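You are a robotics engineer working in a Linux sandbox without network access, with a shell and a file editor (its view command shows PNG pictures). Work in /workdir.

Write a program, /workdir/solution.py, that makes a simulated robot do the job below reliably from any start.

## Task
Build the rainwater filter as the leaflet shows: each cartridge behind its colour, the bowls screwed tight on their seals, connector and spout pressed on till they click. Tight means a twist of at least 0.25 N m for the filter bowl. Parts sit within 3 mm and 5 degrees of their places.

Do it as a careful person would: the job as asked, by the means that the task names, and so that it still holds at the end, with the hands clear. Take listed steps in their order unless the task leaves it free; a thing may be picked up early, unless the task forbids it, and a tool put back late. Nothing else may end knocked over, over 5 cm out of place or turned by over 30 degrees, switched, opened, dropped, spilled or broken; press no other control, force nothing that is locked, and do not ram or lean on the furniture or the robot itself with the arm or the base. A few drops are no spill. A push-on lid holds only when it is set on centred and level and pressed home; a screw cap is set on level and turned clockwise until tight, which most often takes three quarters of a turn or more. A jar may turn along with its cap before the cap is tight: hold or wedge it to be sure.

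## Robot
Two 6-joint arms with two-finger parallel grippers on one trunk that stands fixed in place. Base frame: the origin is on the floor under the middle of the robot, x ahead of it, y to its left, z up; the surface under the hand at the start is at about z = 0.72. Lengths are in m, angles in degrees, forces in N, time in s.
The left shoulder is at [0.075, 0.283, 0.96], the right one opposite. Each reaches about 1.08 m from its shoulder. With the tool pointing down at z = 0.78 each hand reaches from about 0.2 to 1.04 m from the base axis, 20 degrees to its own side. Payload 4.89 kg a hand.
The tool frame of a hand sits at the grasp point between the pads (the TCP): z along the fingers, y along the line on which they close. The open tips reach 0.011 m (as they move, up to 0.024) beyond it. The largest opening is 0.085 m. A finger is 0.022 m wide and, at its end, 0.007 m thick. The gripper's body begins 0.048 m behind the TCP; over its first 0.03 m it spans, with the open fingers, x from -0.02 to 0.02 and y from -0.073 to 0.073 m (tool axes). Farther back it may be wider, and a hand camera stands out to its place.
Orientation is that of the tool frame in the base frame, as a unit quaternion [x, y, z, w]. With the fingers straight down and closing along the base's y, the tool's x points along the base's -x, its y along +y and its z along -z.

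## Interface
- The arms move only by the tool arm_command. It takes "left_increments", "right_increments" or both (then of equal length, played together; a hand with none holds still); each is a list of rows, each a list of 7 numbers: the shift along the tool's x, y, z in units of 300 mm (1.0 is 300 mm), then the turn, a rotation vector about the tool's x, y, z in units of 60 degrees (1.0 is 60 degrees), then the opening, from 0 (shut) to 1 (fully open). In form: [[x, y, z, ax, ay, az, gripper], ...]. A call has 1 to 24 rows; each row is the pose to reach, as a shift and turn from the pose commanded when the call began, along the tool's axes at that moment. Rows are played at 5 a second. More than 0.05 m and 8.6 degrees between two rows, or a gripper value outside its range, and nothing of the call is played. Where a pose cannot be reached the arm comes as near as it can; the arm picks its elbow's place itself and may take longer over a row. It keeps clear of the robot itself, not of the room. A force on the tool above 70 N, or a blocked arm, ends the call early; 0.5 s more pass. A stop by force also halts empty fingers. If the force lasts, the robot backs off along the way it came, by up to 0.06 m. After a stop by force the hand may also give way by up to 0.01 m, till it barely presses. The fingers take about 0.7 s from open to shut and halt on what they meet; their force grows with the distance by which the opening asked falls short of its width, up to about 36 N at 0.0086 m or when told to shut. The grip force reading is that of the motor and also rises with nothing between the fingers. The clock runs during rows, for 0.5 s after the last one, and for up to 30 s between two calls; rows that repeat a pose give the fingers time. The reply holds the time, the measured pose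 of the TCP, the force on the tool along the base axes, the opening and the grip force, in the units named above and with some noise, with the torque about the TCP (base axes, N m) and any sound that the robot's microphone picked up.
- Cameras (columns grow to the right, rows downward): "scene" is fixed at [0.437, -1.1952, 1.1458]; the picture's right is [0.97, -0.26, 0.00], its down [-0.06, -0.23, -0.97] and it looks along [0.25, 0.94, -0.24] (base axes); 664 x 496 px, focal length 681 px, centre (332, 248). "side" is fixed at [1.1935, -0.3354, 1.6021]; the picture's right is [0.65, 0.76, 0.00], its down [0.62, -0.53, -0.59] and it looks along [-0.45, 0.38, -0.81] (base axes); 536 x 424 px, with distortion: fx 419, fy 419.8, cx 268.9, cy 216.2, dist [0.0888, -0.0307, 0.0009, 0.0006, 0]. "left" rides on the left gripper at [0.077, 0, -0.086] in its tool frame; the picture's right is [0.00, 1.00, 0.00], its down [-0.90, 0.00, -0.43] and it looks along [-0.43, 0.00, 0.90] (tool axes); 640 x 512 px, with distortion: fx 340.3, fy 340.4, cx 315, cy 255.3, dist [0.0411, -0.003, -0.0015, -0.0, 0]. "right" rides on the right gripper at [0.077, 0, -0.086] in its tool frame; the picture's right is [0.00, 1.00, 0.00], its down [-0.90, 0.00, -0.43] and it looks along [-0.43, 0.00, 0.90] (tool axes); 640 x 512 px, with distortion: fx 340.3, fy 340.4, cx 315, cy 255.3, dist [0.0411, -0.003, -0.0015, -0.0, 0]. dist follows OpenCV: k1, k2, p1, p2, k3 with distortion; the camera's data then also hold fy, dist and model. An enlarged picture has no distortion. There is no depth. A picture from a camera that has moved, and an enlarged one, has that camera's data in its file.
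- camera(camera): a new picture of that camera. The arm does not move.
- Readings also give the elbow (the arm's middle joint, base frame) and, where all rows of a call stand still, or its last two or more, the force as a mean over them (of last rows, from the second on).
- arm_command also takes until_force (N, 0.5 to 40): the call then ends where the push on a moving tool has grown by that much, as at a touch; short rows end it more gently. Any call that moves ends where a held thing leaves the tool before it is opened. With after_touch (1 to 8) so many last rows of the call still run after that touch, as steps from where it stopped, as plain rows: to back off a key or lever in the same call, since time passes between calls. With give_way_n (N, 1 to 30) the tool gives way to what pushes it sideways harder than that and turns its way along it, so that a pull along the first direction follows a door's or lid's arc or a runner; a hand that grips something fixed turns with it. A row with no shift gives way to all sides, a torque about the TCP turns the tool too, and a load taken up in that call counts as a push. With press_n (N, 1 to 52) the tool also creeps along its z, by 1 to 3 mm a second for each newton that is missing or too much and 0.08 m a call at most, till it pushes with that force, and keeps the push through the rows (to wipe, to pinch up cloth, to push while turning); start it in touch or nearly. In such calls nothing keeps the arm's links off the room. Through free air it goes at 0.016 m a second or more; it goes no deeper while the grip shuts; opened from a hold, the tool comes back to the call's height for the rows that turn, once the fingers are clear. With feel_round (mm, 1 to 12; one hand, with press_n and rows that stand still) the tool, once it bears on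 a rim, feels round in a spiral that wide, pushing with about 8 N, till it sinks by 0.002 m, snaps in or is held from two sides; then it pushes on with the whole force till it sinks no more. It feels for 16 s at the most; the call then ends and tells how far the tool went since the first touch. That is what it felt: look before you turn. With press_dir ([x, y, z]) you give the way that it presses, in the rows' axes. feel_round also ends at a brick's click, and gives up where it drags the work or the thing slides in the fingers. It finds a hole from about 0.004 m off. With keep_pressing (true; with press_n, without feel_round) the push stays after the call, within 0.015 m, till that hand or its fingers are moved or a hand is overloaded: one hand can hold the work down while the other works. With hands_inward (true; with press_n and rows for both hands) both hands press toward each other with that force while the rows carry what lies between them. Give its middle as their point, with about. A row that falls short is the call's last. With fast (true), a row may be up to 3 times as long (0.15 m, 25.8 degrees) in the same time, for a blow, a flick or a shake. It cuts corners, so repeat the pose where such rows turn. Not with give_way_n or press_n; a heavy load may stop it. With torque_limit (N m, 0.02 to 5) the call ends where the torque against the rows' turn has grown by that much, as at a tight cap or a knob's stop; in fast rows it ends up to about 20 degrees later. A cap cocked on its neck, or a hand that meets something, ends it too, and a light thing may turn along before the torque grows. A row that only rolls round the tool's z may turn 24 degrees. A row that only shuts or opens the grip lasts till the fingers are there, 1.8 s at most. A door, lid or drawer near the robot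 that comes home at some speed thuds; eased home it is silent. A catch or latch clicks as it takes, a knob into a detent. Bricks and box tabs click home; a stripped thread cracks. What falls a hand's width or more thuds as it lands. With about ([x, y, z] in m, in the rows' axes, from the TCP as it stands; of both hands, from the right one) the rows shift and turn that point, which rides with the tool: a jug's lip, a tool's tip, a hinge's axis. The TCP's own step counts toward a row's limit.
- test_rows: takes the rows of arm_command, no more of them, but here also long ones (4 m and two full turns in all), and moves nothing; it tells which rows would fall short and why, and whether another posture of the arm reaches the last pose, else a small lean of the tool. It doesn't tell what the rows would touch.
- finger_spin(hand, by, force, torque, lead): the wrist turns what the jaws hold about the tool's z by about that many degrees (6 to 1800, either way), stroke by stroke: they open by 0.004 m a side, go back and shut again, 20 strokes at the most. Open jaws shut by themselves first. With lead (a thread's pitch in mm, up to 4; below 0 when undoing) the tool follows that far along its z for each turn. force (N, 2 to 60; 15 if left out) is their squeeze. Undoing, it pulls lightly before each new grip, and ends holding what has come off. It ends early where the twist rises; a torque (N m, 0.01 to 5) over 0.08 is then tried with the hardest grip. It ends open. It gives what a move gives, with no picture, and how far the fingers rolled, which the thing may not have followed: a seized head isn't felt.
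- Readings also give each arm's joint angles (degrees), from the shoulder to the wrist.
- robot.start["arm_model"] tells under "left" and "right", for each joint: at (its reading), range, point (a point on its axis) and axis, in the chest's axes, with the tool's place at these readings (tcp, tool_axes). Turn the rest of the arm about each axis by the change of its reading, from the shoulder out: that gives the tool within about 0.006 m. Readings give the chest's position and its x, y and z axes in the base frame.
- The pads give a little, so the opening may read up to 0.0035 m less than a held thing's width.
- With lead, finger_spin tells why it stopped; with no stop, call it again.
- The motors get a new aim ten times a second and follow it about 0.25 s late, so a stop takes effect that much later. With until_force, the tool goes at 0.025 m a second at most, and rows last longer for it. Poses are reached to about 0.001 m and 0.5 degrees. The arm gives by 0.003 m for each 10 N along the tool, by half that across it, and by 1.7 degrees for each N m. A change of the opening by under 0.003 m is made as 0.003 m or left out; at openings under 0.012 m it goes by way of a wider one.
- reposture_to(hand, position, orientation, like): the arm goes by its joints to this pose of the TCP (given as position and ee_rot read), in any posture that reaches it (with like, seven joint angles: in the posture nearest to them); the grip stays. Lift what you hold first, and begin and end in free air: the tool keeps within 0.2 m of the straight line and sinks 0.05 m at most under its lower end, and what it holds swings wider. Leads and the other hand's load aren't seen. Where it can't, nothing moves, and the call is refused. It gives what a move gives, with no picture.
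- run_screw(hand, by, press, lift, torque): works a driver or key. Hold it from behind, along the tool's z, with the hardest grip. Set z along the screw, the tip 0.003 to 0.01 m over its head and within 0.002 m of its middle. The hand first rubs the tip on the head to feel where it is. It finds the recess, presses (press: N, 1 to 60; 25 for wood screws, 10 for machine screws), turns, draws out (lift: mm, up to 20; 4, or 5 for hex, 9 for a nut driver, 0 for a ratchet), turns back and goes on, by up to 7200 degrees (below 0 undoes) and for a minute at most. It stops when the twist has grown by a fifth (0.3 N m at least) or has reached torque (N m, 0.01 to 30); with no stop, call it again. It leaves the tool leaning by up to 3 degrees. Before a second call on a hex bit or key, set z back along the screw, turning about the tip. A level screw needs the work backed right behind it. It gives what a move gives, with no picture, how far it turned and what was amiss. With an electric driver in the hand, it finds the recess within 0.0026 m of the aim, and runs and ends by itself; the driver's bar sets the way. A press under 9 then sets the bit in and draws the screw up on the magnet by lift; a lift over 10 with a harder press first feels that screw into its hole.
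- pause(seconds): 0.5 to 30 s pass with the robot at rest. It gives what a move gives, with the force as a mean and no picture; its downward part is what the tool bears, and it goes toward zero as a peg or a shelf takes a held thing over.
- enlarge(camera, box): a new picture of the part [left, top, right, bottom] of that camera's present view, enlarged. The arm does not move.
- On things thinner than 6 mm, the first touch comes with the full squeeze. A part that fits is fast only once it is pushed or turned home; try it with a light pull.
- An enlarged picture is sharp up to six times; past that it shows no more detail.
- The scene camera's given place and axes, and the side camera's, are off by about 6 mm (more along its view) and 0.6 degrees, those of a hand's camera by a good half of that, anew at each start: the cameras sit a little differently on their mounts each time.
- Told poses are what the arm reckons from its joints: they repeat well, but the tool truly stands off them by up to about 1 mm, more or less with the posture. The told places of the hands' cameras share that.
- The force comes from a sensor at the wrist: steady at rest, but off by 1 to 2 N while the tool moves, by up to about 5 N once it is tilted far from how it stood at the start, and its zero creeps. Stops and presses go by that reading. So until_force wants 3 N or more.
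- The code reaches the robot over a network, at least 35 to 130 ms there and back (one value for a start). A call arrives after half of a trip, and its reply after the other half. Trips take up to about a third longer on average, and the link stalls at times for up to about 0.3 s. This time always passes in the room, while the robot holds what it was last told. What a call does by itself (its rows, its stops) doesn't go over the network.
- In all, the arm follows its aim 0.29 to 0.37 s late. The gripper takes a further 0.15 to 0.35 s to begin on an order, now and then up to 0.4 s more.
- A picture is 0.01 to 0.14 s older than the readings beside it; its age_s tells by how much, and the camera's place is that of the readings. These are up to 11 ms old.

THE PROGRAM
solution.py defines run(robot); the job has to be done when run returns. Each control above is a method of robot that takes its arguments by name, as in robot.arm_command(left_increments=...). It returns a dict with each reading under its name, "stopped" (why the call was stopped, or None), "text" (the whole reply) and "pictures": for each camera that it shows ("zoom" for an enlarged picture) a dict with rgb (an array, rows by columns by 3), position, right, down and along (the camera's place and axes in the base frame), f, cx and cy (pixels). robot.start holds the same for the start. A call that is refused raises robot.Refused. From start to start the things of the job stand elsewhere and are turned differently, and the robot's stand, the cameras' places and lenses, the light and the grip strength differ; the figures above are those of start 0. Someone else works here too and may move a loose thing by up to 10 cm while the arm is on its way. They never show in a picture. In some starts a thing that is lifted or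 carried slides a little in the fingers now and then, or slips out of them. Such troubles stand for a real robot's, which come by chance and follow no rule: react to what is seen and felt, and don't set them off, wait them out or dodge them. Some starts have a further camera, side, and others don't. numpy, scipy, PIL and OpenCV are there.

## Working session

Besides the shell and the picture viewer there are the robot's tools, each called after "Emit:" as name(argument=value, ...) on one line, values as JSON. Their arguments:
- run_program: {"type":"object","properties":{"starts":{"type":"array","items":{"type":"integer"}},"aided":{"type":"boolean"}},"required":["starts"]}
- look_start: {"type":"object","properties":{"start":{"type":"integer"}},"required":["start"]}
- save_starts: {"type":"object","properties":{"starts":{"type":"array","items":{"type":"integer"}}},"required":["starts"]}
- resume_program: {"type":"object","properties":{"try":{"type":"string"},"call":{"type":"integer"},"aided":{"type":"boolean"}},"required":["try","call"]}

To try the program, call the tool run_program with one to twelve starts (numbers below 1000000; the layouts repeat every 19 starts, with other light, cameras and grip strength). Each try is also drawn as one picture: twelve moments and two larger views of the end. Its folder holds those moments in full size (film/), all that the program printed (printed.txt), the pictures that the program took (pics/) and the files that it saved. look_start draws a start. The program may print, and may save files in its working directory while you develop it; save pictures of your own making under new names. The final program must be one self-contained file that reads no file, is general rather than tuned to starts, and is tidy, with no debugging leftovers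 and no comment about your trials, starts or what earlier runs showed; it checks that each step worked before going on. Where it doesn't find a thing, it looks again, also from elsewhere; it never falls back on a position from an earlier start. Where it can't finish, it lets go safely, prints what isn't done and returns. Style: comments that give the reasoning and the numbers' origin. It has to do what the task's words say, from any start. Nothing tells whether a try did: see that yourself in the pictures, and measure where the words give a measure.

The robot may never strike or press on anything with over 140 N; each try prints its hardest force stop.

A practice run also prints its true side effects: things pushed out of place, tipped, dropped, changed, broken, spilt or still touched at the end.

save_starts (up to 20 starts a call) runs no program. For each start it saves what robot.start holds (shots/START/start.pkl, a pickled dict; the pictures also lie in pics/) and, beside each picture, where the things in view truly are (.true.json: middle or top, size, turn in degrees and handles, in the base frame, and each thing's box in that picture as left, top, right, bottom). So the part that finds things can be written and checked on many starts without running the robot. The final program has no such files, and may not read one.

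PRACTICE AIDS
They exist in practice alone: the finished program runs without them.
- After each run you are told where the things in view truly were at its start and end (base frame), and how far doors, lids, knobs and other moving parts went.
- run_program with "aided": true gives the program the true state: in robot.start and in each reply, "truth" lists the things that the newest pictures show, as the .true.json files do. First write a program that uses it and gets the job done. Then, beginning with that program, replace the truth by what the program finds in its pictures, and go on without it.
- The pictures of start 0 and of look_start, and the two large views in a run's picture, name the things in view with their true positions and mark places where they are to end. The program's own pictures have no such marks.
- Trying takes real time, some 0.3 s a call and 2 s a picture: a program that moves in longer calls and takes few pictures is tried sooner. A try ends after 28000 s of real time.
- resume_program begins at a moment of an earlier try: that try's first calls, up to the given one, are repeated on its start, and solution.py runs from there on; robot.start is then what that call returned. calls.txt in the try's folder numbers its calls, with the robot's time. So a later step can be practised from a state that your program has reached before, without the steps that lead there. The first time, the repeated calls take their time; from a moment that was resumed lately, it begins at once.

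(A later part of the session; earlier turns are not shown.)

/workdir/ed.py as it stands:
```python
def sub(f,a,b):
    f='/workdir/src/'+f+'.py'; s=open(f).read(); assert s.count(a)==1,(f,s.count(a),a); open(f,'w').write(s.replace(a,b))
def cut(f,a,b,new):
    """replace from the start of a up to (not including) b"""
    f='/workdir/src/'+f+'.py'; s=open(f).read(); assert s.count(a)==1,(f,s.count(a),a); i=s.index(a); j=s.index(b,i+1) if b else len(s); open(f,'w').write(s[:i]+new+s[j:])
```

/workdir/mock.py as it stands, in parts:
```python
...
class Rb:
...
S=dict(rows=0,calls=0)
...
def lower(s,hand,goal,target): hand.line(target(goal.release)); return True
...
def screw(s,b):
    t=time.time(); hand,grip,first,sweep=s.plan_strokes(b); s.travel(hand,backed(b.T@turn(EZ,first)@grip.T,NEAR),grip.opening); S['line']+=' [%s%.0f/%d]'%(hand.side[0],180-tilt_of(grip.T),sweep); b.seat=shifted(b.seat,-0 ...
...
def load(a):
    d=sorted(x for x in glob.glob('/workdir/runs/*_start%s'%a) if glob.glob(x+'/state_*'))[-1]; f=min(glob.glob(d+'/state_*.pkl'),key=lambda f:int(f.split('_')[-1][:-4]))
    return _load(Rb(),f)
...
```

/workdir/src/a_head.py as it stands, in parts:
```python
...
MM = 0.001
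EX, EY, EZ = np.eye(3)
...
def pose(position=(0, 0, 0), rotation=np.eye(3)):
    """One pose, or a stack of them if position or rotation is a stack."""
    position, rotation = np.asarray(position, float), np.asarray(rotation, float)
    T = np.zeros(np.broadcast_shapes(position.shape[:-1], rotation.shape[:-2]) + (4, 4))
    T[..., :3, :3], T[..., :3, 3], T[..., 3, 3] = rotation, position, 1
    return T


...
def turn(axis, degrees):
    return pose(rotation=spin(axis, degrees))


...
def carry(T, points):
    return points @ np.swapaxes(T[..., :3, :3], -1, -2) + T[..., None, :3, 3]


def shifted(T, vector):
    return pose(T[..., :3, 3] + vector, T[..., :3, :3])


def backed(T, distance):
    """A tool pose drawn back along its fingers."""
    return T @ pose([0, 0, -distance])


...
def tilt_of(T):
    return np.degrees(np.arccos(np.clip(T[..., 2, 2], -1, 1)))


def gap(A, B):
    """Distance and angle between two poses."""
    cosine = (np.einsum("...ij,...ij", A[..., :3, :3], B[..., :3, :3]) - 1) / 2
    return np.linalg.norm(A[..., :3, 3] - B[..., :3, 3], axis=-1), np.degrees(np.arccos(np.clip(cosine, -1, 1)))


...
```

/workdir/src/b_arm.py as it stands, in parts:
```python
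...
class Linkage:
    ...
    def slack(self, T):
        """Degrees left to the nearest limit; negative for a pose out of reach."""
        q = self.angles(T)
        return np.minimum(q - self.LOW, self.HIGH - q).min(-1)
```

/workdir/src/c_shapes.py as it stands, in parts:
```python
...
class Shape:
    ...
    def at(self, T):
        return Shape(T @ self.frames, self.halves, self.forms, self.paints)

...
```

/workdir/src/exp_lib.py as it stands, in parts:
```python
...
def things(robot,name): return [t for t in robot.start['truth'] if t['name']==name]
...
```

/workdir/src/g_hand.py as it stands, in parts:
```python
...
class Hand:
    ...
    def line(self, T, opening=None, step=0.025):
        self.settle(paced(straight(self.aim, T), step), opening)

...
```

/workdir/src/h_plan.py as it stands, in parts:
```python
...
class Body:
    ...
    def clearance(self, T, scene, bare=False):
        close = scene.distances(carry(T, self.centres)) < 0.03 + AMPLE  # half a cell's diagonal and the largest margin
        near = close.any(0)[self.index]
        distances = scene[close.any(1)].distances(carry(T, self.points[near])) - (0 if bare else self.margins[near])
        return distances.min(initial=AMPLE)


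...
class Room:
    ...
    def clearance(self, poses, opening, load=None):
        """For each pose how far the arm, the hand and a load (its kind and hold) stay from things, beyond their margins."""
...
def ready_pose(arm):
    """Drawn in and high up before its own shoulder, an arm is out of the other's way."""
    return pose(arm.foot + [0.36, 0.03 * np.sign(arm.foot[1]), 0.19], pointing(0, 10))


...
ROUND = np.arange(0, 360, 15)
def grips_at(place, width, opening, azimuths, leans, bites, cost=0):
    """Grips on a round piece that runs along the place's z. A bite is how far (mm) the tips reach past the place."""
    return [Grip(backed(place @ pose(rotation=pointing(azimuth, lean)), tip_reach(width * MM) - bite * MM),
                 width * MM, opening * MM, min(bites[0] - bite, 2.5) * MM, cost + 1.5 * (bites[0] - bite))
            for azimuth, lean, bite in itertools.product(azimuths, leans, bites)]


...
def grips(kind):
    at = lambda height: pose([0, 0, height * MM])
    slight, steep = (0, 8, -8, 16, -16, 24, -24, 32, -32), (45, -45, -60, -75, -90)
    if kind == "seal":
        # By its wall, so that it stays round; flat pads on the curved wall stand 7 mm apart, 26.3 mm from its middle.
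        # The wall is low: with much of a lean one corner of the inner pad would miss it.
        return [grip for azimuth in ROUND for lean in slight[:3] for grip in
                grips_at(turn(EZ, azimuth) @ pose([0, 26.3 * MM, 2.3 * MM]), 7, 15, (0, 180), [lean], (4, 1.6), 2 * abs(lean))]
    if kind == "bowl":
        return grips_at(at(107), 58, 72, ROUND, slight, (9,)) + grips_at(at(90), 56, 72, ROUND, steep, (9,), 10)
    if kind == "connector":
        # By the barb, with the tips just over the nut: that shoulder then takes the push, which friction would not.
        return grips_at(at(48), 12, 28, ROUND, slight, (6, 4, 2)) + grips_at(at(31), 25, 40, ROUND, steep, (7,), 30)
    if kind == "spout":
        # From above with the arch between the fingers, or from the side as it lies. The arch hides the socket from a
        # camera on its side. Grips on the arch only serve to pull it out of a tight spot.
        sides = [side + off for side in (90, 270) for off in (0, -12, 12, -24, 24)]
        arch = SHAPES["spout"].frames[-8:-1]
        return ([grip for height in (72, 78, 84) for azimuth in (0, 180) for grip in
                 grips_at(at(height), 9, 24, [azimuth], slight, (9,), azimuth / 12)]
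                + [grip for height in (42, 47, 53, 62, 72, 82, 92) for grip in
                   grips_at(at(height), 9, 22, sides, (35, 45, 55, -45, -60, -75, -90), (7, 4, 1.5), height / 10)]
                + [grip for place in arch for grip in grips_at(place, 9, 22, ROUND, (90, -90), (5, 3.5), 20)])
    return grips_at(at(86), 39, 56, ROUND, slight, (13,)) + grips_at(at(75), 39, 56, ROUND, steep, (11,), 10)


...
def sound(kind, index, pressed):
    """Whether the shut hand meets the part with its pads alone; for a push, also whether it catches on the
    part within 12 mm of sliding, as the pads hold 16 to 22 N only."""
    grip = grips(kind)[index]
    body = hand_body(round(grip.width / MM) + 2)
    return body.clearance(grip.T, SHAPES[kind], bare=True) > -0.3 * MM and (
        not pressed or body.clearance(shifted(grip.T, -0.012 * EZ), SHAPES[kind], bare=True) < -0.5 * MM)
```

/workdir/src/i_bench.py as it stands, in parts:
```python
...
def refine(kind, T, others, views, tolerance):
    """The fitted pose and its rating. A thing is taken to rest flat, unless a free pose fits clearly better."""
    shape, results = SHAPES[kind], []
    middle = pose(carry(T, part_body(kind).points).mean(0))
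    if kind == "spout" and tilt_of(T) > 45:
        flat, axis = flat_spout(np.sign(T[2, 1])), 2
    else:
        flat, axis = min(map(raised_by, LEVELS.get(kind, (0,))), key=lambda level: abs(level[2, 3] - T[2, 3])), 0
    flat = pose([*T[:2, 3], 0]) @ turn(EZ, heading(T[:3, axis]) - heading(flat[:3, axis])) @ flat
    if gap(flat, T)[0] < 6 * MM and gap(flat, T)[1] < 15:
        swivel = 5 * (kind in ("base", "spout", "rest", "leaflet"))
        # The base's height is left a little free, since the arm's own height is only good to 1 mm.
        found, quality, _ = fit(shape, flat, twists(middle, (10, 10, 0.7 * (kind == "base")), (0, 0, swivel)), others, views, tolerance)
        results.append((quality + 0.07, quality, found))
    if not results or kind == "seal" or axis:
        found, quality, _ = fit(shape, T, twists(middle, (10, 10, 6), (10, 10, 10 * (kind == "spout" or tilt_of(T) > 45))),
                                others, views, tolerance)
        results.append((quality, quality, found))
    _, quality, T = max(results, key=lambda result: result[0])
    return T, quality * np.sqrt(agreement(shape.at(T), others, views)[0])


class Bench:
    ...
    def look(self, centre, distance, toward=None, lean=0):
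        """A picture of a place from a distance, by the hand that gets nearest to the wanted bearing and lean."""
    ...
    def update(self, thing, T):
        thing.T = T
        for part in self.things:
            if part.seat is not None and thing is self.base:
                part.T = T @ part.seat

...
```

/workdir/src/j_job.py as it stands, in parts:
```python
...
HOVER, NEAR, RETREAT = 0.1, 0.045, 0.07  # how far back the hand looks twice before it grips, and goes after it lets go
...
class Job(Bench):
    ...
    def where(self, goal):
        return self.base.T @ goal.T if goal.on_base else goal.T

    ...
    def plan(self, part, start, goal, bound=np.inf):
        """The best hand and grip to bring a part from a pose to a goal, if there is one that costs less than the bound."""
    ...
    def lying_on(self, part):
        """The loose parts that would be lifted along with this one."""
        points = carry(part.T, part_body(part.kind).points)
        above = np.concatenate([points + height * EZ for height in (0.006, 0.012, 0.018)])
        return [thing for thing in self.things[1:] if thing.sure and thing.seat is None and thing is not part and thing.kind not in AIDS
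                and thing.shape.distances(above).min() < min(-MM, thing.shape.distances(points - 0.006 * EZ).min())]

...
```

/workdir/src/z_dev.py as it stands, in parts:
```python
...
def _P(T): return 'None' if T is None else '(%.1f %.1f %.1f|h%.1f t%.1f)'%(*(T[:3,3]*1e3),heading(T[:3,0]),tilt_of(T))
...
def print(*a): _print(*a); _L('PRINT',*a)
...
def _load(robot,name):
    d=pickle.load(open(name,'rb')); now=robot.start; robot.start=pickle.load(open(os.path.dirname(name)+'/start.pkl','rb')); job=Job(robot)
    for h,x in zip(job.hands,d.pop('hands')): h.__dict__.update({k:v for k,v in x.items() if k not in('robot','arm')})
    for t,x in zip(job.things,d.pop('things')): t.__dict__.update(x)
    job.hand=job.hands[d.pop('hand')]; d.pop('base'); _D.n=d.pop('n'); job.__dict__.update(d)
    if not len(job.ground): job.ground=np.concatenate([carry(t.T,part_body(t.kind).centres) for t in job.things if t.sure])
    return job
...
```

```bash
cd /workdir; cat src/z_dev.py; cat mock.py; cat src/dev.py; cat build.py lg.sh sf.py replay.py
```

```text
import time,pickle,traceback,json,os,copy,resource
np.set_printoptions(suppress=True,linewidth=170,precision=1)
class _D: n=0; clock=0; log=None; truth=None; cpu=0; job=None; depth=0; rec=[]
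def _L(*a):
    _D.log.write('%4d %5.0f '%(_D.n,_D.clock)+' '.join(str(x) for x in a)+'\n'); _D.log.flush()
def _P(T): return 'None' if T is None else '(%.1f %.1f %.1f|h%.1f t%.1f)'%(*(T[:3,3]*1e3),heading(T[:3,0]),tilt_of(T))
_print=print
def print(*a): _print(*a); _L('PRINT',*a)
class _Robot:
    def __init__(s,r): s.r=r; s.start=r.start; s.Refused=r.Refused
    def __getattr__(s,name):
        f=getattr(s.r,name)
        def g(**kw):
            cpu=time.process_time()-_D.cpu
            try: rep=f(**kw)
            except s.Refused as e: _D.n+=1; _L('REFUSED',e); raise
            _D.cpu=time.process_time(); _D.n+=1; _D.clock=rep.get('clock',_D.clock)
            pickle.dump((_D.n,name,kw,{k:({c:{a:b for a,b in p.items() if a!='rgb'} for c,p in v.items()} if k=='pictures' else v) for k,v in rep.items()}),_D.calls); _D.calls.flush()
            if rep.get('truth') is not None: _D.truth=rep['truth']
            if name=='arm_command':
                side=[k for k in kw if 'increments' in k][0].split('_')[0]; rows=kw[side+'_increments']
                extra=[l for l in rep['text'].split('\n') if not l.startswith(('left','right','chest','clock')) and l.strip()]
                T=pose(rep[side+'_position'],Rotation.from_quat(rep[side+'_ee_rot']).as_matrix())
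                _L('   .',side[0],len(rows),{k:v for k,v in kw.items() if 'incr' not in k and k!='press_dir'} or '',_P(T),'w%.1f'%(rep[side+'_width']*1e3),'F',np.array(rep[side+'_ft_force']),'Tz%.2f'%rep[side+'_torque'][2],'cpu%.1f'%cpu if cpu>0.5 else '',' | '.join(extra)[:260].replace('the force on the tool changed by as much as was asked','TOUCH').replace('; the commanded pose is now the measured one',''))
            else: _L('   .',name,kw.get('camera'),'cpu%.1f'%cpu if cpu>0.5 else '')
            return rep
        return g
_NAMES={'filter base':'base','bowl seal':'seal','filter bowl':'bowl','hose connector':'connector','swivel spout':'spout','seal rest':'rest','spout stand':'stand','filter leaflet':'leaflet'}
def _err(kind,T,truth=None):
    truth=truth or _D.truth
    if not truth or T is None: return ''
    P=carry(T,SHAPES[kind].skin(0.004)) if kind not in _err.c else carry(T,_err.c[kind])
    if kind not in _err.c: _err.c[kind]=SHAPES[kind].skin(0.004)
    Q=_err.c[kind]; c=carry(T,((Q.min(0)+Q.max(0))/2)[None])[0]
    if kind=='connector': c=carry(T,np.array([[0,0,0.0285]]))[0]
    ts=[t for t in truth if _NAMES.get(t['name'],t['name'])==kind]
    if not ts: return 'err ?'
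    t=min(ts,key=lambda t:np.linalg.norm(c-t['centre']))
    return 'err %s yaw %.1f tilt %.1f'%((c-t['centre'])*1e3,wrap(heading(T[:3,0])-t['yaw']) if kind in('base','spout','rest') else 0,t['tilt'])
_err.c={}
def _wrap(cls,name,before=None,after=None):
    f=getattr(cls,name)
    def g(self,*a,**k):
        if before: before(self,*a,**k)
        r=f(self,*a,**k)
        if after: after(self,r,*a,**k)
        return r
    setattr(cls,name,g)
def _snapped(h,v,*a): v.n=_D.n; v.truth=_D.truth
_wrap(Hand,'snap',after=_snapped)
def _sh(s): return (s.frames,s.halves,s.forms,s.paints)
_fit=fit
def fit(shape,T,freedom,others,views,tolerance):
    if len(freedom)==6 and abs(np.linalg.norm(freedom[0,:3])-0.004)<1e-6 and tilt_of(T)>1: return _fit(shape,T,freedom,others,views,tolerance)
    r=_fit(shape,T,freedom,others,views,tolerance); kind=[k for k in SHAPES if SHAPES[k] is shape][0]
    pickle.dump(dict(n=_D.n,kind=kind,T0=T,freedom=freedom,others=_sh(others),tol=tolerance,r=r,truth=getattr(views[0],'truth',None),
        views=[(v.n,v.side,v.T,v.focal,v.centre,v.dist,_sh(v.screen),_D.job.hands[HANDS.index(v.side)].tint) for v in views]),_D.fits); _D.fits.flush()
    _D.lastfit=r
    return r
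_refine=refine
def refine(kind,T,others,views,tol):
    r=_refine(kind,T,others,views,tol); _L('      refine',kind,[v.n for v in views],'rating %.2f'%r[1],'moved',(r[0][:3,3]-T[:3,3])*1e3,_P(r[0]),_err(kind,r[0],views[0].truth)); return r
_wrap(Bench,'find',after=lambda s,r,t,*a,**k:_L('  find',t.kind,r,_P(t.T),_err(t.kind,t.T) if r else ''))
_wrap(Bench,'seek',before=lambda s,t:_L('  seek',t.kind))
_wrap(Bench,'read_labels',after=lambda s,r:_L('labels',r,_P(s.base.T),_err('base',s.base.T)))
_wrap(Job,'measure_hold',before=lambda s,h,v:setattr(_D,'h',h.load.T),after=lambda s,r,h,v:_L('  hold',h.load.kind,'q%.2f w%.0f'%_D.lastfit[1:],'moved',(h.load.T[:3,3]-_D.h[:3,3])*1e3,_P(h.load.T),_err(h.load.kind,h.load.T)))
_wrap(Job,'seal_pose',after=lambda s,r,p,home,v:_L('  sealpose','off',(r[:3,3]-home[:3,3])*1e3,'tilt %.1f'%tilt_of(r),_err('seal',r)))
_wrap(Job,'finish',after=lambda s,r,p,g:_L('  DONE',p.kind,p.turned,_err(p.kind,p.T)))
_wrap(Job,'poke',before=lambda s,p,a,b,c,f:_L('  POKE',f))
_wrap(Job,'choose',after=lambda s,p,k,g:_L('PLAN',p.part.kind,_P(p.part.T),p.hand.side,'cost %.0f'%p.cost,'grip',_P(p.grip.T),'way',p.goal.way,'final' if p.goal is g else _P(s.where(p.goal))))
_wrap(Job,'plan_strokes',after=lambda s,r,b:_L('STROKES',r[0].side,'lean %.0f'%(180-tilt_of(r[1].T)),r[2:]))
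def _save(job,name):
    j=copy.copy(job); j.hands=[copy.copy(h) for h in job.hands]; j.things=[copy.copy(t) for t in job.things]
    for h in j.hands: h.robot=None; h.reply={k:v for k,v in h.reply.items() if k!='pictures'}; h.load=None
    for t in j.things: t.views=[]
    d=dict(job.__dict__); d.update(hands=[h.__dict__|{'arm':None} for h in j.hands],things=[t.__dict__ for t in j.things],base=None,hand=job.hands.index(job.hand),n=_D.n)
    pickle.dump({k:v for k,v in d.items() if k not in('plan_','robot')},open(name,'wb'))
def _load(robot,name):
    d=pickle.load(open(name,'rb')); now=robot.start; robot.start=pickle.load(open(os.path.dirname(name)+'/start.pkl','rb')); job=Job(robot)
    for h,x in zip(job.hands,d.pop('hands')): h.__dict__.update({k:v for k,v in x.items() if k not in('robot','arm')})
    for t,x in zip(job.things,d.pop('things')): t.__dict__.update(x)
    job.hand=job.hands[d.pop('hand')]; d.pop('base'); _D.n=d.pop('n'); job.__dict__.update(d)
    if not len(job.ground): job.ground=np.concatenate([carry(t.T,part_body(t.kind).centres) for t in job.things if t.sure])
    return job
def _step(job,kind,goal):
    _L('==== STEP',kind,'x',goal.T[0,3],'mem',resource.getrusage(0).ru_maxrss//1024); _save(job,'state_%d.pkl'%_D.n)
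_wrap(Job,'mount',before=_step)
_wrap(Job,'__init__',after=lambda s,r,*a:setattr(_D,'job',s))
_wrap(Job,'steps',before=lambda s,c:setattr(s,'colours',c))
_run=run
def run(robot):
    _D.log=open('log.txt','w'); _D.fits=open('fits.pkl','wb'); _D.calls=open('calls.pkl','wb'); _D.cpu=time.process_time(); robot=_Robot(robot); t=time.time()
    try:
        if DEV_MODE[0]=='exp':
            experiment(robot)
        elif DEV_MODE[0]=='resume':
            job=_load(robot,DEV_MODE[1]); pickle.dump(robot.start,open('start.pkl','wb'))
            steps=job.steps(job.colours)
            for name,kind,goal in steps[int(DEV_MODE[2]):int(DEV_MODE[3])]: job.mount(kind,goal)
            job.park()
        else:
            pickle.dump(robot.start,open('start.pkl','wb'))
            if DEV_MODE[0]=='survey':
                job=Job(robot); job.survey(); job.steps(job.read_labels()); job.catch_up(); _save(job,'state_%d.pkl'%_D.n)
                for x in job.things: _L('THING',x.kind,x.sure,_P(x.T),_err(x.kind,x.T,robot.start.get('truth')))
            else: _run(robot)
    except Exception: _L(traceback.format_exc()); _print(traceback.format_exc()[-600:])
    _L('END real %.0f cpu %.0f'%(time.time()-t,time.process_time()))
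# offline planning on saved survey states: mock.py start...
import sys,os,glob,time,pickle
os.makedirs('/tmp/mk',exist_ok=True)
ARGS=sys.argv[1:]
MODS=('a_head','b_arm','c_shapes','c_models','d_view','e_see','f_search','g_hand','h_plan','i_bench','j_job')
for m in MODS: exec(compile(open(f'/workdir/src/{m}.py').read(),m,'exec'))
z=open('/workdir/src/z_dev.py').read(); exec(z[:z.index('_print=print')]); exec(z[z.index('def _load'):z.index('def _step')])
class Rb:
    class Refused(Exception): pass
    start=None
S=dict(rows=0,calls=0)
def play(h,poses,opening=None,**o):
    h.opening=h.opening if opening is None else opening
    P=np.r_[h.aim[None],poses]; d,a=gap(P[:-1],P[1:])
    if d.max()>0.05 or a.max()>8.6: print('   STEP',d.max(),a.max())
    if h.arm.slack(poses).min()<-3: print('   SLACK',h.arm.slack(poses).min(),h.arm.angles(poses)[h.arm.slack(poses).argmin()])
    h.aim=poses[-1]; S['rows']+=len(poses); S['calls']+=1
    h.reply=dict(h.reply); h.reply[h.side+'_position']=h.aim[:3,3]; h.reply[h.side+'_ee_rot']=Rotation.from_matrix(h.aim[:3,:3]).as_quat(); h.reply[h.side+'_width']=h.opening or S['w']
    if h.load: h.load.T=h.measured@h.hold
    return False
Hand.play=play; Hand.snap=lambda h,*a:None
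Bench.measure=Bench.review=Job.measure_hold=lambda *a,**k:None
agreement=lambda *a:(1,100)
def lower(s,hand,goal,target): hand.line(target(goal.release)); return True
Job.lower=lower
def check_seat(s,part,goal,spin,view):
    part.T=shifted(s.where(goal)@spin,(goal.release if goal.way in('screw','slide') else 0)*EZ)
    if goal.on_base and goal.way!='slide': part.seat=inverse(s.base.T)@part.T
Job.check_seat=check_seat
def screw(s,b):
    t=time.time(); hand,grip,first,sweep=s.plan_strokes(b); s.travel(hand,backed(b.T@turn(EZ,first)@grip.T,NEAR),grip.opening); S['line']+=' [%s%.0f/%d]'%(hand.side[0],180-tilt_of(grip.T),sweep); b.seat=shifted(b.seat,-0.009*EZ); s.update(s.base,s.base.T)
Job.screw=screw
_ch=Job.choose
def choose(s,k,g):
    t=time.time(); p=_ch(s,k,g); S['w']=p.grip.width; T=s.where(p.goal)@p.spin@p.grip.T
    S['line']+=' %s:%s%.0f(%.0f,%.0f)%s%s'%(p.part.kind[:3],p.hand.side[0],p.cost,180-tilt_of(p.part.T@p.grip.T),180-tilt_of(T),'' if p.goal is g else '>'+p.goal.way,' t%.0f'%(time.time()-t) if time.time()-t>3 else '')
    if k=='spout': S['line']+=' G'+_P(p.grip.T)
    return p
Job.choose=choose
def load(a):
    d=sorted(x for x in glob.glob('/workdir/runs/*_start%s'%a) if glob.glob(x+'/state_*'))[-1]; f=min(glob.glob(d+'/state_*.pkl'),key=lambda f:int(f.split('_')[-1][:-4]))
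    return _load(Rb(),f)
if __name__=='__main__':
  for a in ARGS:
    job=load(a); S.update(line='',rows=0,calls=0); t=time.time()
    try:
        for name,kind,goal in job.steps(job.colours): job.mount(kind,goal)
        job.park()
    except Trouble as e: S['line']+=' FAIL %s'%e
    print(a,int(a)%19,S['line'],'rows',S['rows'],'cpu %.0f'%(time.time()-t),flush=True)
import sys,time,os; sys.path.insert(0,'/workdir/src')
from data import *
for f in('a_head','b_arm','c_shapes','c_models','d_view','e_see','f_search','g_hand','h_plan','i_bench','j_job'):
    if os.path.exists(f'/workdir/src/{f}.py'): exec(compile(open(f'/workdir/src/{f}.py').read(),f,'exec'))
TINT=pickle.load(open('/workdir/tint.pkl','rb')) if os.path.exists('/workdir/tint.pkl') else None
CAL=pickle.load(open('/workdir/cal.pkl','rb'))
NAMES={'filter base':'base','bowl seal':'seal','filter bowl':'bowl','hose connector':'connector','swivel spout':'spout','seal rest':'rest','spout stand':'stand','filter leaflet':'leaflet'}
def truthposes(truth):
    out=[]
    for t in truth:
        k=NAMES.get(t['name'],t['name']); c=np.array(t['centre']); R=spin(EZ,t['yaw'])
        if t['tilt']>3: out.append((k,None,t)); continue
        c[2]-=t['size'][2]/2
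        if abs(c[2]-0.72)<0.0011: c[2]=0.72
        if k=='seal' and abs(c[2]-0.733)<0.001: c[2]=0.733
        if k=='spout': c-=R[:,0]*0.0245
        if k=='leaflet': c-=R[:,1]*0.0965
        out.append((k,pose(c,R),t))
    return out
def mkview(d,m):
    v=View(pic(d,m)); v.m=m
    if m['cam'] in HANDS: v.T=v.T@nudge(CAL[d,m['cam']][:6])
    if m['cam'] in HANDS: v.tool=np.array(m['tool']); v.screen=gripper_shape(m['width']).at(v.tool)
    if m['cam'] in HANDS: v.balance(TINT[d,m['cam']])
    return v
def overlay(v,shapes,scale=2,world=None,im=None,col=(0,255,0)):
    if im is None: im=cv2.resize((255*(v.rgb[...,::-1]/255)**0.6).astype(np.uint8),None,fx=scale,fy=scale,interpolation=cv2.INTER_CUBIC)
    world=world or join(*shapes)
    for s in shapes:
        P,t,r=s.outline(v.eye,0.002)
        side=unit(np.cross(t,P-v.eye))*r[:,None]; P=np.r_[P+side,(P-side)[r>0]]
        dd=np.linalg.norm(P-v.eye,axis=1); ok=world.cast(v.eye,(P-v.eye)/dd[:,None])[0]>dd-0.002
        for u in (v.project(P[ok])+0.5)*scale-0.5: cv2.circle(im,(int(round(u[0])),int(round(u[1]))),0,col,1)
    return im
def sheet(ims,out,cols):
    h=max(i.shape[0] for i in ims); w=max(i.shape[1] for i in ims); o=[]
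    for i in ims:
        c=np.zeros((h,w,3),np.uint8); c[:i.shape[0],:i.shape[1]]=i; o.append(c)
    while len(o)%cols: o.append(np.zeros((h,w,3),np.uint8))
    cv2.imwrite(out,np.vstack([np.hstack(o[i:i+cols]) for i in range(0,len(o),cols)]))
def alltruth(d):
    out=list(start(d)['truth'])
    for m in metas(d)[:17]:
        for t in m['truth'] or []:
            if not any(t['name']==u['name'] and np.linalg.norm(np.array(t['centre'])-u['centre'])<0.01 for u in out): out.append(t)
    return out
sys.path.insert(0,'/workdir')
from replay import stream,picmap
np.set_printoptions(suppress=True,linewidth=170,precision=2)
def P_(T): return 'None' if T is None else '(%.1f %.1f %.1f|h%.1f t%.1f)'%(*(T[:3,3]*1e3),heading(T[:3,0]),tilt_of(T))
def rundir(x): return x if '/' in str(x) else sorted(glob.glob('/workdir/runs/*_start%s'%x))[-1]
def recview(d,rec):
    n,side,T,focal,centre,dist,screen,tint=rec
    v=View.__new__(View); v.rgb=cv2.imread(picmap(d)[n])[...,::-1].copy(); v.size=np.array(v.rgb.shape[1::-1])
    v.n,v.side,v.T,v.focal,v.centre,v.dist,v.screen=n,side,T,focal,centre,dist,Shape(*screen); v.balance(tint); return v
def fits(d): return list(stream(d+'/fits.pkl'))
def recviews(d):
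    return {r[0]:r for f in fits(d) for r in f['views']}
def crop(v,shapes,world=None,size=400,margin=1.5,cols=((0,255,0),(0,0,255),(255,255,0))):
    uv=v.project(np.concatenate([s.skin(0.01) for s in shapes])); uv=np.clip(uv,0,v.size); c=(uv.min(0)+uv.max(0))/2; r=max(np.ptp(uv,axis=0).max()*margin/2,30); sc=size/2/r
    M=np.array([[sc,0,size/2-sc*c[0]],[0,sc,size/2-sc*c[1]]]); im=cv2.warpAffine((255*(v.rgb[...,::-1]/255)**0.7).astype(np.uint8),M,(size,size),flags=cv2.INTER_CUBIC)
    for s,col in zip(shapes,cols):
        w=join(s,v.screen,*([world] if world is not None else [])); Pp,t,rr=s.outline(v.eye,0.002); side=unit(np.cross(t,Pp-v.eye))*rr[:,None]; Pp=np.r_[Pp+side,(Pp-side)[rr>0]]
        dd=np.linalg.norm(Pp-v.eye,axis=1); ok=w.cast(v.eye,(Pp-v.eye)/dd[:,None])[0]>dd-0.002
        for u in v.project(Pp[ok])*sc+M[:,2]: cv2.circle(im,(int(round(u[0])),int(round(u[1]))),0,col,1)
    cv2.putText(im,str(getattr(v,'n','')),(3,14),0,0.5,(0,255,255),1); return im
def synth(v,scene,shapes,size=400,margin=1.3):
    """real | rendered crop, both in wood-relative colours"""
    uv=v.project(np.concatenate([s.skin(0.01) for s in shapes])); uv=np.clip(uv,0,v.size); c=(uv.min(0)+uv.max(0))/2; r=max(np.ptp(uv,axis=0).max()*margin/2,30)
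    g=(np.arange(size)+0.5)/size*2*r-r; px=np.stack(np.meshgrid(g+c[0],g+c[1]),-1)
    def show(col):
        l,rr,b=np.moveaxis(col,-1,0); G=np.exp(l-(rr+b)/3); return np.clip(np.dstack([G*np.exp(b)*130,G*145,G*np.exp(rr)*160]),0,255).astype(np.uint8)
    real=show(sample(v.colours,px)); rays=v.rays(px[::2,::2].reshape(-1,2))@v.T[:3,:3].T
    col=np.concatenate([render(join(scene,v.screen),v.eye,v.eye+x)[0] for x in np.array_split(rays,10)]).reshape(size//2,size//2,3)
    return [real,cv2.resize(show(col),(size,size))]
import sys
MODS=('a_head','b_arm','c_shapes','c_models','d_view','e_see','f_search','g_hand','h_plan','i_bench','j_job')
s=''.join(open(f'/workdir/src/{m}.py').read() for m in MODS)
if len(sys.argv)>1:
    s+='\n\nDEV_MODE=%r\n'%sys.argv[1:]+open('/workdir/src/z_dev.py').read()
if sys.argv[1:2]==['exp']: s+='\n'+open(sys.argv[2]).read()
compile(s,'s','exec'); open('/workdir/solution.py','w').write(s); print(s.count('\n'),'lines')
#!/bin/bash
# lg.sh start from to [pattern to drop]
d=$(ls -d /workdir/runs/*_start$1 | tail -1)
awk -v a=$2 -v b=$3 '$1+0>=a && $1+0<=b' $d/log.txt | grep -vE "${4:-\. camera}" | sed -E 's/ +/ /g; s/\[ /[/g; s/ yaw -?0.0//; s/ tilt 0.0//; s/\|h0.0 t0.0//; s/until_force/uf/; s/the force on the tool changed by as much as was asked/TOUCH/; s/stopped: //; s/ Tz-?0.0[0-3]//' | cut -c1-${W:-170}
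# sf.py start:call[:kind[:index]] ... -> overlays of the fits made at those calls (green: result, red: start)
exec(open('/workdir/src/dev.py').read())
ims=[]
for a in sys.argv[1:]:
    a=a.split(':'); d=rundir(a[0]); F=[f for f in fits(d) if f['n']==int(a[1]) and (len(a)<3 or f['kind'].startswith(a[2]))]
    for f in ([F[int(i)] for i in a[3].split(',')] if len(a)>3 else F[-1:]):
        print(f['kind'],P_(f['T0']),P_(f['r'][0]),'q%.2f w%.0f'%f['r'][1:])
        for r in f['views'][:2]: ims.append(crop(recview(d,r),[SHAPES[f['kind']].at(f['r'][0])],Shape(*f['others'])))
sheet(ims,'v/a.png',min(4,len(ims)))
# usage: replay.py rundir  : runs the present solution.py on the recorded replies (log goes to /tmp/rp/log.txt)
import sys,os,pickle,cv2,glob,numpy as np
def stream(f):
    f=open(f,'rb')
    while True:
        try: yield pickle.load(f)
        except Exception: return
import functools
@functools.cache
def picmap(d):
    files=sorted((f for f in glob.glob(d+'/pics/*.png') if not os.path.basename(f).startswith('000_')),key=lambda f:int(os.path.basename(f).split('_')[0]))
    ns=[x[0] for x in stream(d+'/calls.pkl') if x[1] in('camera','enlarge')]
    return dict(zip(ns,files[len(files)-len(ns):]))
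class End(BaseException): pass
class Rp:
    class Refused(Exception): pass
    def __init__(s,d): s.d=d; s.start=pickle.load(open(d+'/start.pkl','rb')); s.c=stream(d+'/calls.pkl')
    def __getattr__(s,name):
        def g(**kw):
            x=next(s.c,None)
            if x is None or x[1]!=name: raise End((name,x and x[:2]))
            n,_,_,rep=x
            for c,p in rep.get('pictures',{}).items(): p['rgb']=cv2.imread(picmap(s.d)[n])[...,::-1].copy()
            return rep
        return g
if __name__=='__main__':
    d=os.path.abspath(sys.argv[1]); src=open('/workdir/solution.py').read(); out=sys.argv[2] if len(sys.argv)>2 else '/tmp/rp'; os.makedirs(out,exist_ok=True); os.chdir(out); G={}
    exec(compile(src,'/workdir/solution.py','exec'),G)
    try: G['run'](Rp(d))
    except End as e: print('replay ends',e)
```

```bash
cd /workdir; python3 - <<'E'
s=open('mock.py').read()
a=s.index('def lower('); b=s.index('def screw(')
s=s[:a]+'''def lower(s,hand,goal,target):
    hand.line(target(goal.release)); hand.load.clicked=goal.way=='press'; return True
Job.lower=lower
def settle_seal(s,seal,goal):
    s.look(s.where(goal)[:3,3],0.2)
Job.settle_seal=settle_seal
'''+s[b:]
open('mock.py','w').write(s)
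E
(python3 mock.py 190 191 192 193 194 195 196 197 198 199 > /tmp/mk/a.txt 2>&1 &) ; (python3 mock.py 201 202 203 204 205 207 208 > /tmp/mk/b.txt 2>&1 &) ; sleep 240; cat /tmp/mk/a.txt /tmp/mk/b.txt
```

```text
seal: no hand can bring it there
Traceback (most recent call last):
  File "/workdir/mock.py", line 47, in <module>
    for name,kind,goal in job.steps(job.colours): job.mount(kind,goal)
                                                  ~~~~~~~~~^^^^^^^^^^^
  File "j_job", line 461, in mount
  File "i_bench", line 249, in catch_up
  File "i_bench", line 240, in seek
  File "i_bench", line 215, in find
  File "i_bench", line 202, in guesses
  File "f_search", line 32, in candidates
    Job.screw=screw
                  ^
  File "f_search", line 22, in evidence
    Bench.measure=Bench.review=Job.measure_hold=lambda *a,**k:None
                     ^^^^^^^^^^^
AttributeError: 'NoneType' object has no attribute 'screen'
201 11  sea:r43(0,0) sea:r38(0,0) sea:r38(0,0) whi:l16(0,0) blu:l3(0,0) bla:l2(0,0) bow:l11(0,0) [l0/330] bow:l11(0,0) [l0/330] bow:l11(0,0) [l0/330] con:r42(8,8)>set con:l127(32,32) spo:r89(19,19) G(18.5 -5.2 145.8|h0.0 t161.3) rows 1200 cpu 8
202 12  sea:l38(0,0) sea:l38(0,0) spo:l78(8,13)>set sea:l69(26,0) whi:l0(0,0) blu:l19(0,0) bla:l1(0,0) bow:l11(0,0) [l0/330] bow:l14(0,0) [l0/330] bow:l84(24,24) [l0/330] con:l24(0,0) spo:l43(4,4)>set G(-0.0 -23.6 53.0|h90.0 t90.0) spo:l186(34,60) G(-0.0 -20.5 58.8|h90.0 t120.0) rows 1314 cpu 7
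seal: no hand can bring it there
Traceback (most recent call last):
  File "/workdir/mock.py", line 47, in <module>
    for name,kind,goal in job.steps(job.colours): job.mount(kind,goal)
                                                  ~~~~~~~~~^^^^^^^^^^^
  File "j_job", line 461, in mount
  File "i_bench", line 249, in catch_up
  File "i_bench", line 240, in seek
  File "i_bench", line 215, in find
  File "i_bench", line 202, in guesses
  File "f_search", line 32, in candidates
    Job.screw=screw
                  ^
  File "f_search", line 22, in evidence
    Bench.measure=Bench.review=Job.measure_hold=lambda *a,**k:None
                     ^^^^^^^^^^^
AttributeError: 'NoneType' object has no attribute 'screen'
```

```bash
cd /workdir; cat > /tmp/e.py <<'E'
from ed import *
sub('h_plan','''        # The wall is low: with much of a lean one corner of the inner pad would miss it.
        return [grip for azimuth in ROUND for lean in slight[:3] for grip in
                grips_at(turn(EZ, azimuth) @ pose([0, 26.3 * MM, 2.3 * MM]), 7, 15, (0, 180), [lean], (4, 1.6), 2 * abs(lean))]''',
'''        # The wall is low: a leaning pad has to reach deep, or one of its corners would miss it.
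        return [grip for azimuth in ROUND for lean in slight[:7] for grip in
                grips_at(turn(EZ, azimuth) @ pose([0, 26.3 * MM, 2.3 * MM]), 7, 15, (0, 180), [lean], (4, 1.6)[:1 + (abs(lean) < 10)], 2 * abs(lean))]''')
E
PYTHONPATH=. python3 /tmp/e.py; sed -i 's/^Job.screw=screw/Job.screw=screw; ATTEMPTS=3\ndef catch_up(s):\n    if any(t.missed for t in s.things): raise Trouble("missed")\nBench.catch_up=catch_up/' mock.py
(python3 mock.py 190 191 192 193 194 195 196 197 198 199 > /tmp/mk/a.txt 2>&1 &) ; (python3 mock.py 203 204 205 207 208 > /tmp/mk/b.txt 2>&1 &) ; sleep 120; cat /tmp/mk/a.txt /tmp/mk/b.txt
```

```text
seal: no hand can bring it there
seal: missed
seal: missed
190 0  sea:r38(0,0) sea:r79(8,8) FAIL the seal could not be fitted rows 174 cpu 27
191 1  sea:r39(0,0) sea:r37(0,0) sea:r38(0,0) bla:l16(0,0) blu:l0(0,0) whi:l1(0,0) bow:l31(8,8) [l0/330] bow:l11(0,0) [l0/330] bow:l11(0,0) [l0/330] con:r22(0,0) spo:r133(37,37) G(1.7 -5.2 138.9|h-180.0 t143.4) rows 1106 cpu 10
192 2  sea:l29(0,0) sea:l37(0,0) sea:l38(0,0) whi:l1(0,0) blu:l34(8,8) bla:l0(0,0) bow:l11(0,0) [l0/330] bow:l15(0,0) [l0/330] bow:l49(8,8) [l0/330] con:l9(0,0) spo:l78(19,19) G(36.7 -5.2 145.8|h-180.0 t161.3) rows 1028 cpu 9
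seal: no hand can bring it there
seal: missed
seal: missed
193 3  sea:r42(0,0) sea:r38(0,0) FAIL the seal could not be fitted rows 190 cpu 21
spout: no hand can bring it there
spout: missed
spout: missed
194 4  sea:l38(0,0) sea:l37(0,0) sea:l38(0,0) whi:l1(0,0) blu:l5(0,0) bla:l1(0,0) bow:l11(0,0) [l0/330] bow:l11(0,0) [l0/330] bow:l71(16,16) [l0/330] con:l10(0,0) FAIL the spout could not be fitted rows 953 cpu 22
195 5  sea:r34(0,0) sea:r34(0,0) sea:r38(0,0) whi:l15(0,0) bla:l1(0,0) blu:l1(0,0) bow:l11(0,0) [l0/330] bow:l12(0,0) [l0/330] bow:l11(0,0) [l0/330] con:r27(0,0) spo:r87(19,19) G(36.7 5.2 145.8|h180.0 t161.3) rows 1096 cpu 10
seal: no hand can bring it there
seal: missed
seal: missed
203 13  sea:r38(0,0) sea:r78(7,8) FAIL the seal could not be fitted rows 195 cpu 31
204 14  sea:r38(0,0) sea:r38(0,0) sea:r37(0,0) whi:l16(0,0) blu:l1(0,0) bla:l1(0,0) bow:l11(0,0) [l0/330] bow:l11(0,0) [l0/330] bow:l12(0,0) [l0/330] con:r23(0,0) spo:r181(36,60)>slide G(-4.3 20.0 53.8|h-78.0 t120.0) spo:r76(19,19) G(18.5 -5.2 145.8|h0.0 t161.3) rows 1199 cpu 12
205 15  sea:l53(0,0) sea:r52(0,0) sea:r37(0,0) bla:l15(0,0) blu:l2(0,0) whi:l0(0,0) bow:l11(0,0) [l0/330] bow:l11(0,0) [l0/330] bow:l11(0,0) [l0/330] con:r41(8,8) spo:r56(10,4)>set t7 G(0.0 23.6 62.0|h-90.0 t90.0) spo:l183(39,55) G(0.0 19.4 60.6|h90.0 t125.0) rows 1286 cpu 17
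207 17  sea:r33(0,0) sea:r38(0,0) sea:r38(0,0) whi:r40(16,16) blu:r1(0,0) bla:l16(0,0) bow:l51(16,16) [l16/120] bow:l11(0,0) [l0/330] bow:l12(0,0) [l0/330] con:r86(24,24)>set t11 con:r74(24,24)>set t12 con:r74(24,24)>set t13 FAIL the connector could not be fitted rows 1039 cpu 43
208 18  sea:r30(0,0) sea:r27(0,0) sea:r26(0,0) bla:r21(8,8) blu:l16(0,0) whi:l1(0,0) bow:l51(16,16) [l8/126] bow:l11(0,0) [l0/330] bow:l12(0,0) [l0/330] con:r21(0,0) spo:r117(32,32) G(18.9 -10.1 143.9|h-180.0 t148.1) rows 1114 cpu 9
```

```bash
cd /workdir; cat /tmp/mk/a.txt | tail -5; cat > /tmp/m3.py <<'E'
import sys; a=sys.argv[1]; sys.argv=sys.argv[:1]; __name__='x'
exec(open('/workdir/mock.py').read())
job=load(a)
for t in job.things: print(t.kind,t.sure,_P(t.T))
steps=job.steps(job.colours)
for part in [t for t in job.things if t.kind=='seal']:
    print(_P(part.T),[x.kind for x in job.lying_on(part)])
    for _,k,g in steps[:3]:
        p=job.plan(part,part.T,g); print('   ',g.T[0,3],p and (p.hand.side,round(p.cost)))
E
python3 /tmp/m3.py 190; python3 /tmp/m3.py 193 | tail -12
```

```text
spout: no hand can bring it there
spout: missed
spout: missed
194 4  sea:l38(0,0) sea:l37(0,0) sea:l38(0,0) whi:l1(0,0) blu:l5(0,0) bla:l1(0,0) bow:l11(0,0) [l0/330] bow:l11(0,0) [l0/330] bow:l71(16,16) [l0/330] con:l10(0,0) FAIL the spout could not be fitted rows 953 cpu 22
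195 5  sea:r34(0,0) sea:r34(0,0) sea:r38(0,0) whi:l15(0,0) bla:l1(0,0) blu:l1(0,0) bow:l11(0,0) [l0/330] bow:l12(0,0) [l0/330] bow:l11(0,0) [l0/330] con:r27(0,0) spo:r87(19,19) G(36.7 5.2 145.8|h180.0 t161.3) rows 1096 cpu 10
base True (759.7 8.8 719.4|h163.0 t0.0)
leaflet True (999.3 3.4 720.0|h-88.6 t0.0)
seal True (704.2 -225.5 733.0|h0.0 t0.0)
seal True (789.2 -233.9 731.7|h-0.0 t0.2)
seal True (619.7 -217.4 731.4|h-0.0 t0.5)
rest True (704.4 -224.9 720.0|h174.4 t0.0)
bowl True (740.1 377.9 720.0|h0.0 t0.0)
bowl True (925.5 372.3 720.0|h0.0 t0.0)
bowl True (648.7 353.1 720.0|h0.0 t0.0)
blue cartridge True (658.3 269.6 720.0|h0.0 t0.0)
black cartridge True (737.3 208.5 720.0|h0.0 t0.0)
white cartridge True (832.6 276.4 720.0|h0.0 t0.0)
connector True (759.7 -403.3 720.0|h0.0 t0.0)
stand True (910.1 -157.0 720.0|h0.0 t0.0)
spout True (867.5 -134.6 748.1|h20.7 t101.0)
(704.2 -225.5 733.0|h0.0 t0.0) []
    -0.09 ('right', 38)
    0.0 ('right', 38)
    0.09 ('right', 38)
(789.2 -233.9 731.7|h-0.0 t0.2) []
    -0.09 ('right', 79)
    0.0 ('right', 79)
    0.09 ('right', 78)
(619.7 -217.4 731.4|h-0.0 t0.5) []
    -0.09 None
    0.0 None
    0.09 None
(790.4 -280.5 733.0|h0.0 t0.0) []
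    0.09 ('right', 42)
    0.0 ('right', 38)
    -0.09 ('right', 37)
(621.4 -267.2 733.0|h0.0 t0.0) []
    0.09 ('right', 42)
    0.0 ('right', 38)
    -0.09 ('right', 38)
(706.5 -274.9 730.6|h-0.0 t0.4) []
    0.09 None
    0.0 None
    -0.09 None
```

```bash
cd /workdir; cat /tmp/mk/a.txt | tail -n +13; pkill -f mock.py; cat > /tmp/e.py <<'E'
from ed import *
sub('i_bench','''        results.append((quality, quality, found))
    _, quality, T''','''        results.append((quality * (not results or gap(found, results[0][2])[1] > 3), quality, found))
    _, quality, T''')
E
PYTHONPATH=. python3 /tmp/e.py; cat > /tmp/m3.py <<'E'
import sys; A=sys.argv[1:]; sys.argv=sys.argv[:1]; __name__='x'
exec(open('/workdir/mock.py').read())
for a in A:
    job=load(a); print(a,_P(job.base.T),'in',carry(job.base.T,np.array([[-0.156,0,0]]))*1e3,'out',carry(job.base.T,np.array([[0.156,0,0]]))*1e3,'spout',_P(job.things[-1].T),'leaflet',_P(job.things[1].T))
E
python3 /tmp/m3.py $(seq 190 208)
```

```text
spout: missed
194 4  sea:l38(0,0) sea:l37(0,0) sea:l38(0,0) whi:l1(0,0) blu:l5(0,0) bla:l1(0,0) bow:l11(0,0) [l0/330] bow:l11(0,0) [l0/330] bow:l71(16,16) [l0/330] con:l10(0,0) FAIL the spout could not be fitted rows 953 cpu 22
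195 5  sea:r34(0,0) sea:r34(0,0) sea:r38(0,0) whi:l15(0,0) bla:l1(0,0) blu:l1(0,0) bow:l11(0,0) [l0/330] bow:l12(0,0) [l0/330] bow:l11(0,0) [l0/330] con:r27(0,0) spo:r87(19,19) G(36.7 5.2 145.8|h180.0 t161.3) rows 1096 cpu 10
spout: no hand can bring it there
spout: missed
spout: missed
196 6  sea:r37(0,0) sea:r38(0,0) sea:r37(0,0) whi:l36(8,8) blu:l1(0,0) bla:l1(0,0) bow:l11(0,0) [l0/330] bow:l11(0,0) [l0/330] bow:l11(0,0) [l0/330] con:r51(8,8) FAIL the spout could not be fitted rows 1013 cpu 31
190 (759.7 8.8 719.4|h163.0 t0.0) in [[908.9 -36.7 719.4]] out [[610.4  54.3 719.4]] spout (867.5 -134.6 748.1|h20.7 t101.0) leaflet (999.3 3.4 720.0|h-88.6 t0.0)
191 (750.6 20.0 720.2|h8.9 t0.0) in [[596.5  -4.1 720.2]] out [[904.8  44.1 720.2]] spout (815.7 -136.9 732.0|h-110.6 t0.0) leaflet (1009.5 -38.3 720.0|h-86.4 t0.0)
192 (580.7 419.2 720.0|h130.3 t0.0) in [[681.6 300.3 720. ]] out [[479.8 538.2 720. ]] spout (806.5 368.9 732.0|h-26.3 t0.0) leaflet (706.0 599.8 720.0|h-39.2 t0.0)
193 (765.3 59.6 719.2|h-13.7 t0.0) in [[613.7  96.5 719.2]] out [[916.9  22.7 719.2]] spout (940.1 -335.3 729.3|h-178.1 t89.0) leaflet (996.7 19.1 720.0|h-85.1 t0.0)
194 (574.5 394.8 718.8|h151.4 t0.0) in [[711.5 320.1 718.8]] out [[437.6 469.6 718.8]] spout (891.9 349.3 733.6|h-91.2 t94.1) leaflet (799.3 547.4 720.0|h-45.8 t0.0)
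195 (694.3 12.4 720.9|h93.9 t0.0) in [[ 705.  -143.2  720.9]] out [[683.7 168.1 720.9]] spout (809.4 -124.2 732.0|h-89.7 t0.0) leaflet (906.4 21.4 720.0|h-90.1 t0.0)
196 (687.2 -60.9 719.4|h-107.2 t0.0) in [[733.4  88.2 719.4]] out [[ 641.  -209.9  719.4]] spout (828.0 -186.4 733.5|h36.5 t94.6) leaflet (1010.1 -7.1 720.0|h-85.0 t0.0)
197 (797.3 -127.5 720.3|h-4.5 t0.0) in [[ 641.8 -115.4  720.3]] out [[ 952.8 -139.7  720.3]] spout (873.4 -233.6 733.0|h2.6 t94.1) leaflet (1047.0 -66.8 720.0|h-98.1 t0.0)
198 (753.9 37.8 720.0|h31.0 t0.0) in [[620.1 -42.5 720. ]] out [[887.6 118.1 720. ]] spout (821.6 -327.8 734.6|h57.8 t94.6) leaflet (986.8 45.3 720.0|h-82.8 t0.0)
199 (698.2 -33.5 719.7|h-118.5 t0.0) in [[772.5 103.6 719.7]] out [[ 623.8 -170.7  719.7]] spout (898.9 -202.5 732.0|h-88.4 t0.0) leaflet (984.8 1.1 720.0|h-84.9 t0.0)
200 (749.8 64.2 719.7|h141.9 t0.0) in [[872.6 -32.  719.7]] out [[626.9 160.3 719.7]] spout (885.4 -196.5 729.2|h0.0 t0.0) leaflet (983.6 2.3 720.0|h-90.9 t0.0)
201 (761.0 20.0 720.7|h-144.2 t0.0) in [[887.5 111.3 720.7]] out [[634.5 -71.3 720.7]] spout (881.1 -196.3 732.0|h-98.0 t0.0) leaflet (982.4 -12.0 720.0|h-83.8 t0.0)
202 (549.3 359.0 719.8|h-68.9 t0.0) in [[493.1 504.6 719.8]] out [[605.6 213.5 719.8]] spout (877.8 315.5 732.5|h164.6 t96.0) leaflet (813.7 513.4 720.0|h-47.5 t0.0)
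203 (760.5 8.8 719.0|h175.9 t0.0) in [[916.1  -2.3 719. ]] out [[604.9  19.8 719. ]] spout (855.2 -282.4 733.7|h10.2 t95.1) leaflet (981.1 -131.7 720.0|h-86.7 t0.0)
204 (663.1 30.7 719.5|h-100.1 t0.0) in [[690.5 184.3 719.5]] out [[ 635.7 -122.9  719.5]] spout (838.9 -242.4 734.8|h31.9 t94.8) leaflet (955.1 79.2 720.0|h-87.7 t0.0)
205 (746.7 118.4 719.7|h0.7 t0.0) in [[590.7 116.4 719.7]] out [[902.7 120.3 719.7]] spout (756.4 -42.8 747.5|h5.3 t99.5) leaflet (994.4 -1.1 720.0|h-88.2 t0.0)
206 (678.4 -34.1 720.6|h-73.1 t0.0) in [[633.1 115.2 720.6]] out [[ 723.8 -183.3  720.6]] spout (520.1 208.6 733.4|h176.5 t94.0) leaflet (957.8 6.2 720.0|h-87.6 t0.0)
207 (792.8 -11.6 720.3|h178.2 t0.0) in [[948.7 -16.6 720.3]] out [[636.9  -6.6 720.3]] spout (958.8 -269.1 729.9|h-176.3 t86.2) leaflet (1031.7 -54.4 720.0|h-83.4 t0.0)
208 (779.0 6.3 719.5|h-3.7 t0.0) in [[623.3  16.3 719.5]] out [[934.7  -3.7 719.5]] spout (848.5 -121.5 732.0|h-119.5 t0.0) leaflet (1037.7 -46.1 720.0|h-96.6 t0.0)
```

```bash
cd /workdir; cat > /tmp/e.py <<'E'
from ed import *
sub('h_plan','grips_at(at(31), 25, 40, ROUND, steep, (7,), 30)','grips_at(at(53.5), 12, 28, ROUND, steep + (55, -55), (7,), 20)')
E
PYTHONPATH=. python3 /tmp/e.py; cat >> mock.py <<'E'
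def built(a,upto=10):
    job=load(a); S.update(line='',rows=0,calls=0); steps=job.steps(job.colours)
    for name,kind,goal in steps[:upto]:
        part=[t for t in job.things if t.kind==kind and t.seat is None][0]; part.seat=goal.T; part.clicked=True
    job.update(job.base,job.base.T)
    for h in job.hands: h.aim=ready_pose(h.arm)
    return job,steps
E
python3 - <<'E'
s=open('/workdir/mock.py').read()
s=s.replace("    return _load(Rb(),f)","    job=_load(Rb(),f)\n    for t in job.things:\n        if t.kind=='seal' and tilt_of(t.T)<3 and t.T[2,3]>0.728: t.T=pose([*t.T[:2,3],0.733])\n    return job")
open('/workdir/mock.py','w').write(s)
E
cat > /tmp/m4.py <<'E'
import sys; A=sys.argv[1:]; sys.argv=sys.argv[:1]; __name__='x'
exec(open('/workdir/mock.py').read())
for a in A:
    job,steps=built(a); goal=steps[-1][2]; part=job.things[-1]; table=grips('spout'); G=np.array([g.T for g in table])
    print(a,_P(part.T),'stand',_P(job.things[-2].T))
    for hand in job.hands:
        whole=job.room(hand); picks=part.T@G; ok=(hand.arm.slack(picks)>0)&(hand.arm.slack(backed(picks,HOVER))>0)
        cl=np.array([whole.clearance(picks[i],table[i].opening)[0] if ok[i] else -1 for i in range(len(G))]); snd=np.array([ok[i] and sound('spout',i,False) for i in range(len(G))])
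        good=np.flatnonzero((cl>0)&snd); print(hand.side,'reach',ok.sum(),'clear',(cl>0).sum(),'sound',len(good), 'best clear %.1f'%(cl.max()*1e3))
        print('   ',sorted({(round(table[i].T[2,3]*100),round(tilt_of(table[i].T))) for i in good}))
        room=job.room(hand,part)
        for ang in range(-180,180,30):
            pl=job.where(goal)@turn(EZ,ang)@G[good]
            if len(good):
                r=(hand.arm.slack(pl)>0); r2=r&(hand.arm.slack(backed(pl,RETREAT))>0); c=[room.clearance(T,0.011)[0] for T in pl[r2]]
                if r.any(): print('      ',ang,r.sum(),r2.sum(),(np.array(c)>0).sum(),'%.1f'%(max(c,default=-1)*1e3),end=';')
        print()
    print([job.plan(part,shifted(job.where(goal)@turn(EZ,x),0.004*EZ),goal) is not None for x in range(-180,180,30)])
E
python3 /tmp/m4.py 194 196
```

```text
194 (891.9 349.3 733.6|h-91.2 t94.1) stand (805.2 381.9 720.0|h0.0 t0.0)
left reach 118 clear 0 sound 0 best clear -3.8
    []

right reach 0 clear 0 sound 0 best clear -1000.0
    []

[True, True, True, True, True, True, True, True, True, True, True, True]
196 (828.0 -186.4 733.5|h36.5 t94.6) stand (892.4 -204.7 720.0|h0.0 t0.0)
left reach 0 clear 0 sound 0 best clear -1000.0
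    []

right reach 422 clear 2 sound 0 best clear 0.6
    []

[True, True, True, True, True, True, True, True, True, True, True, True]
```

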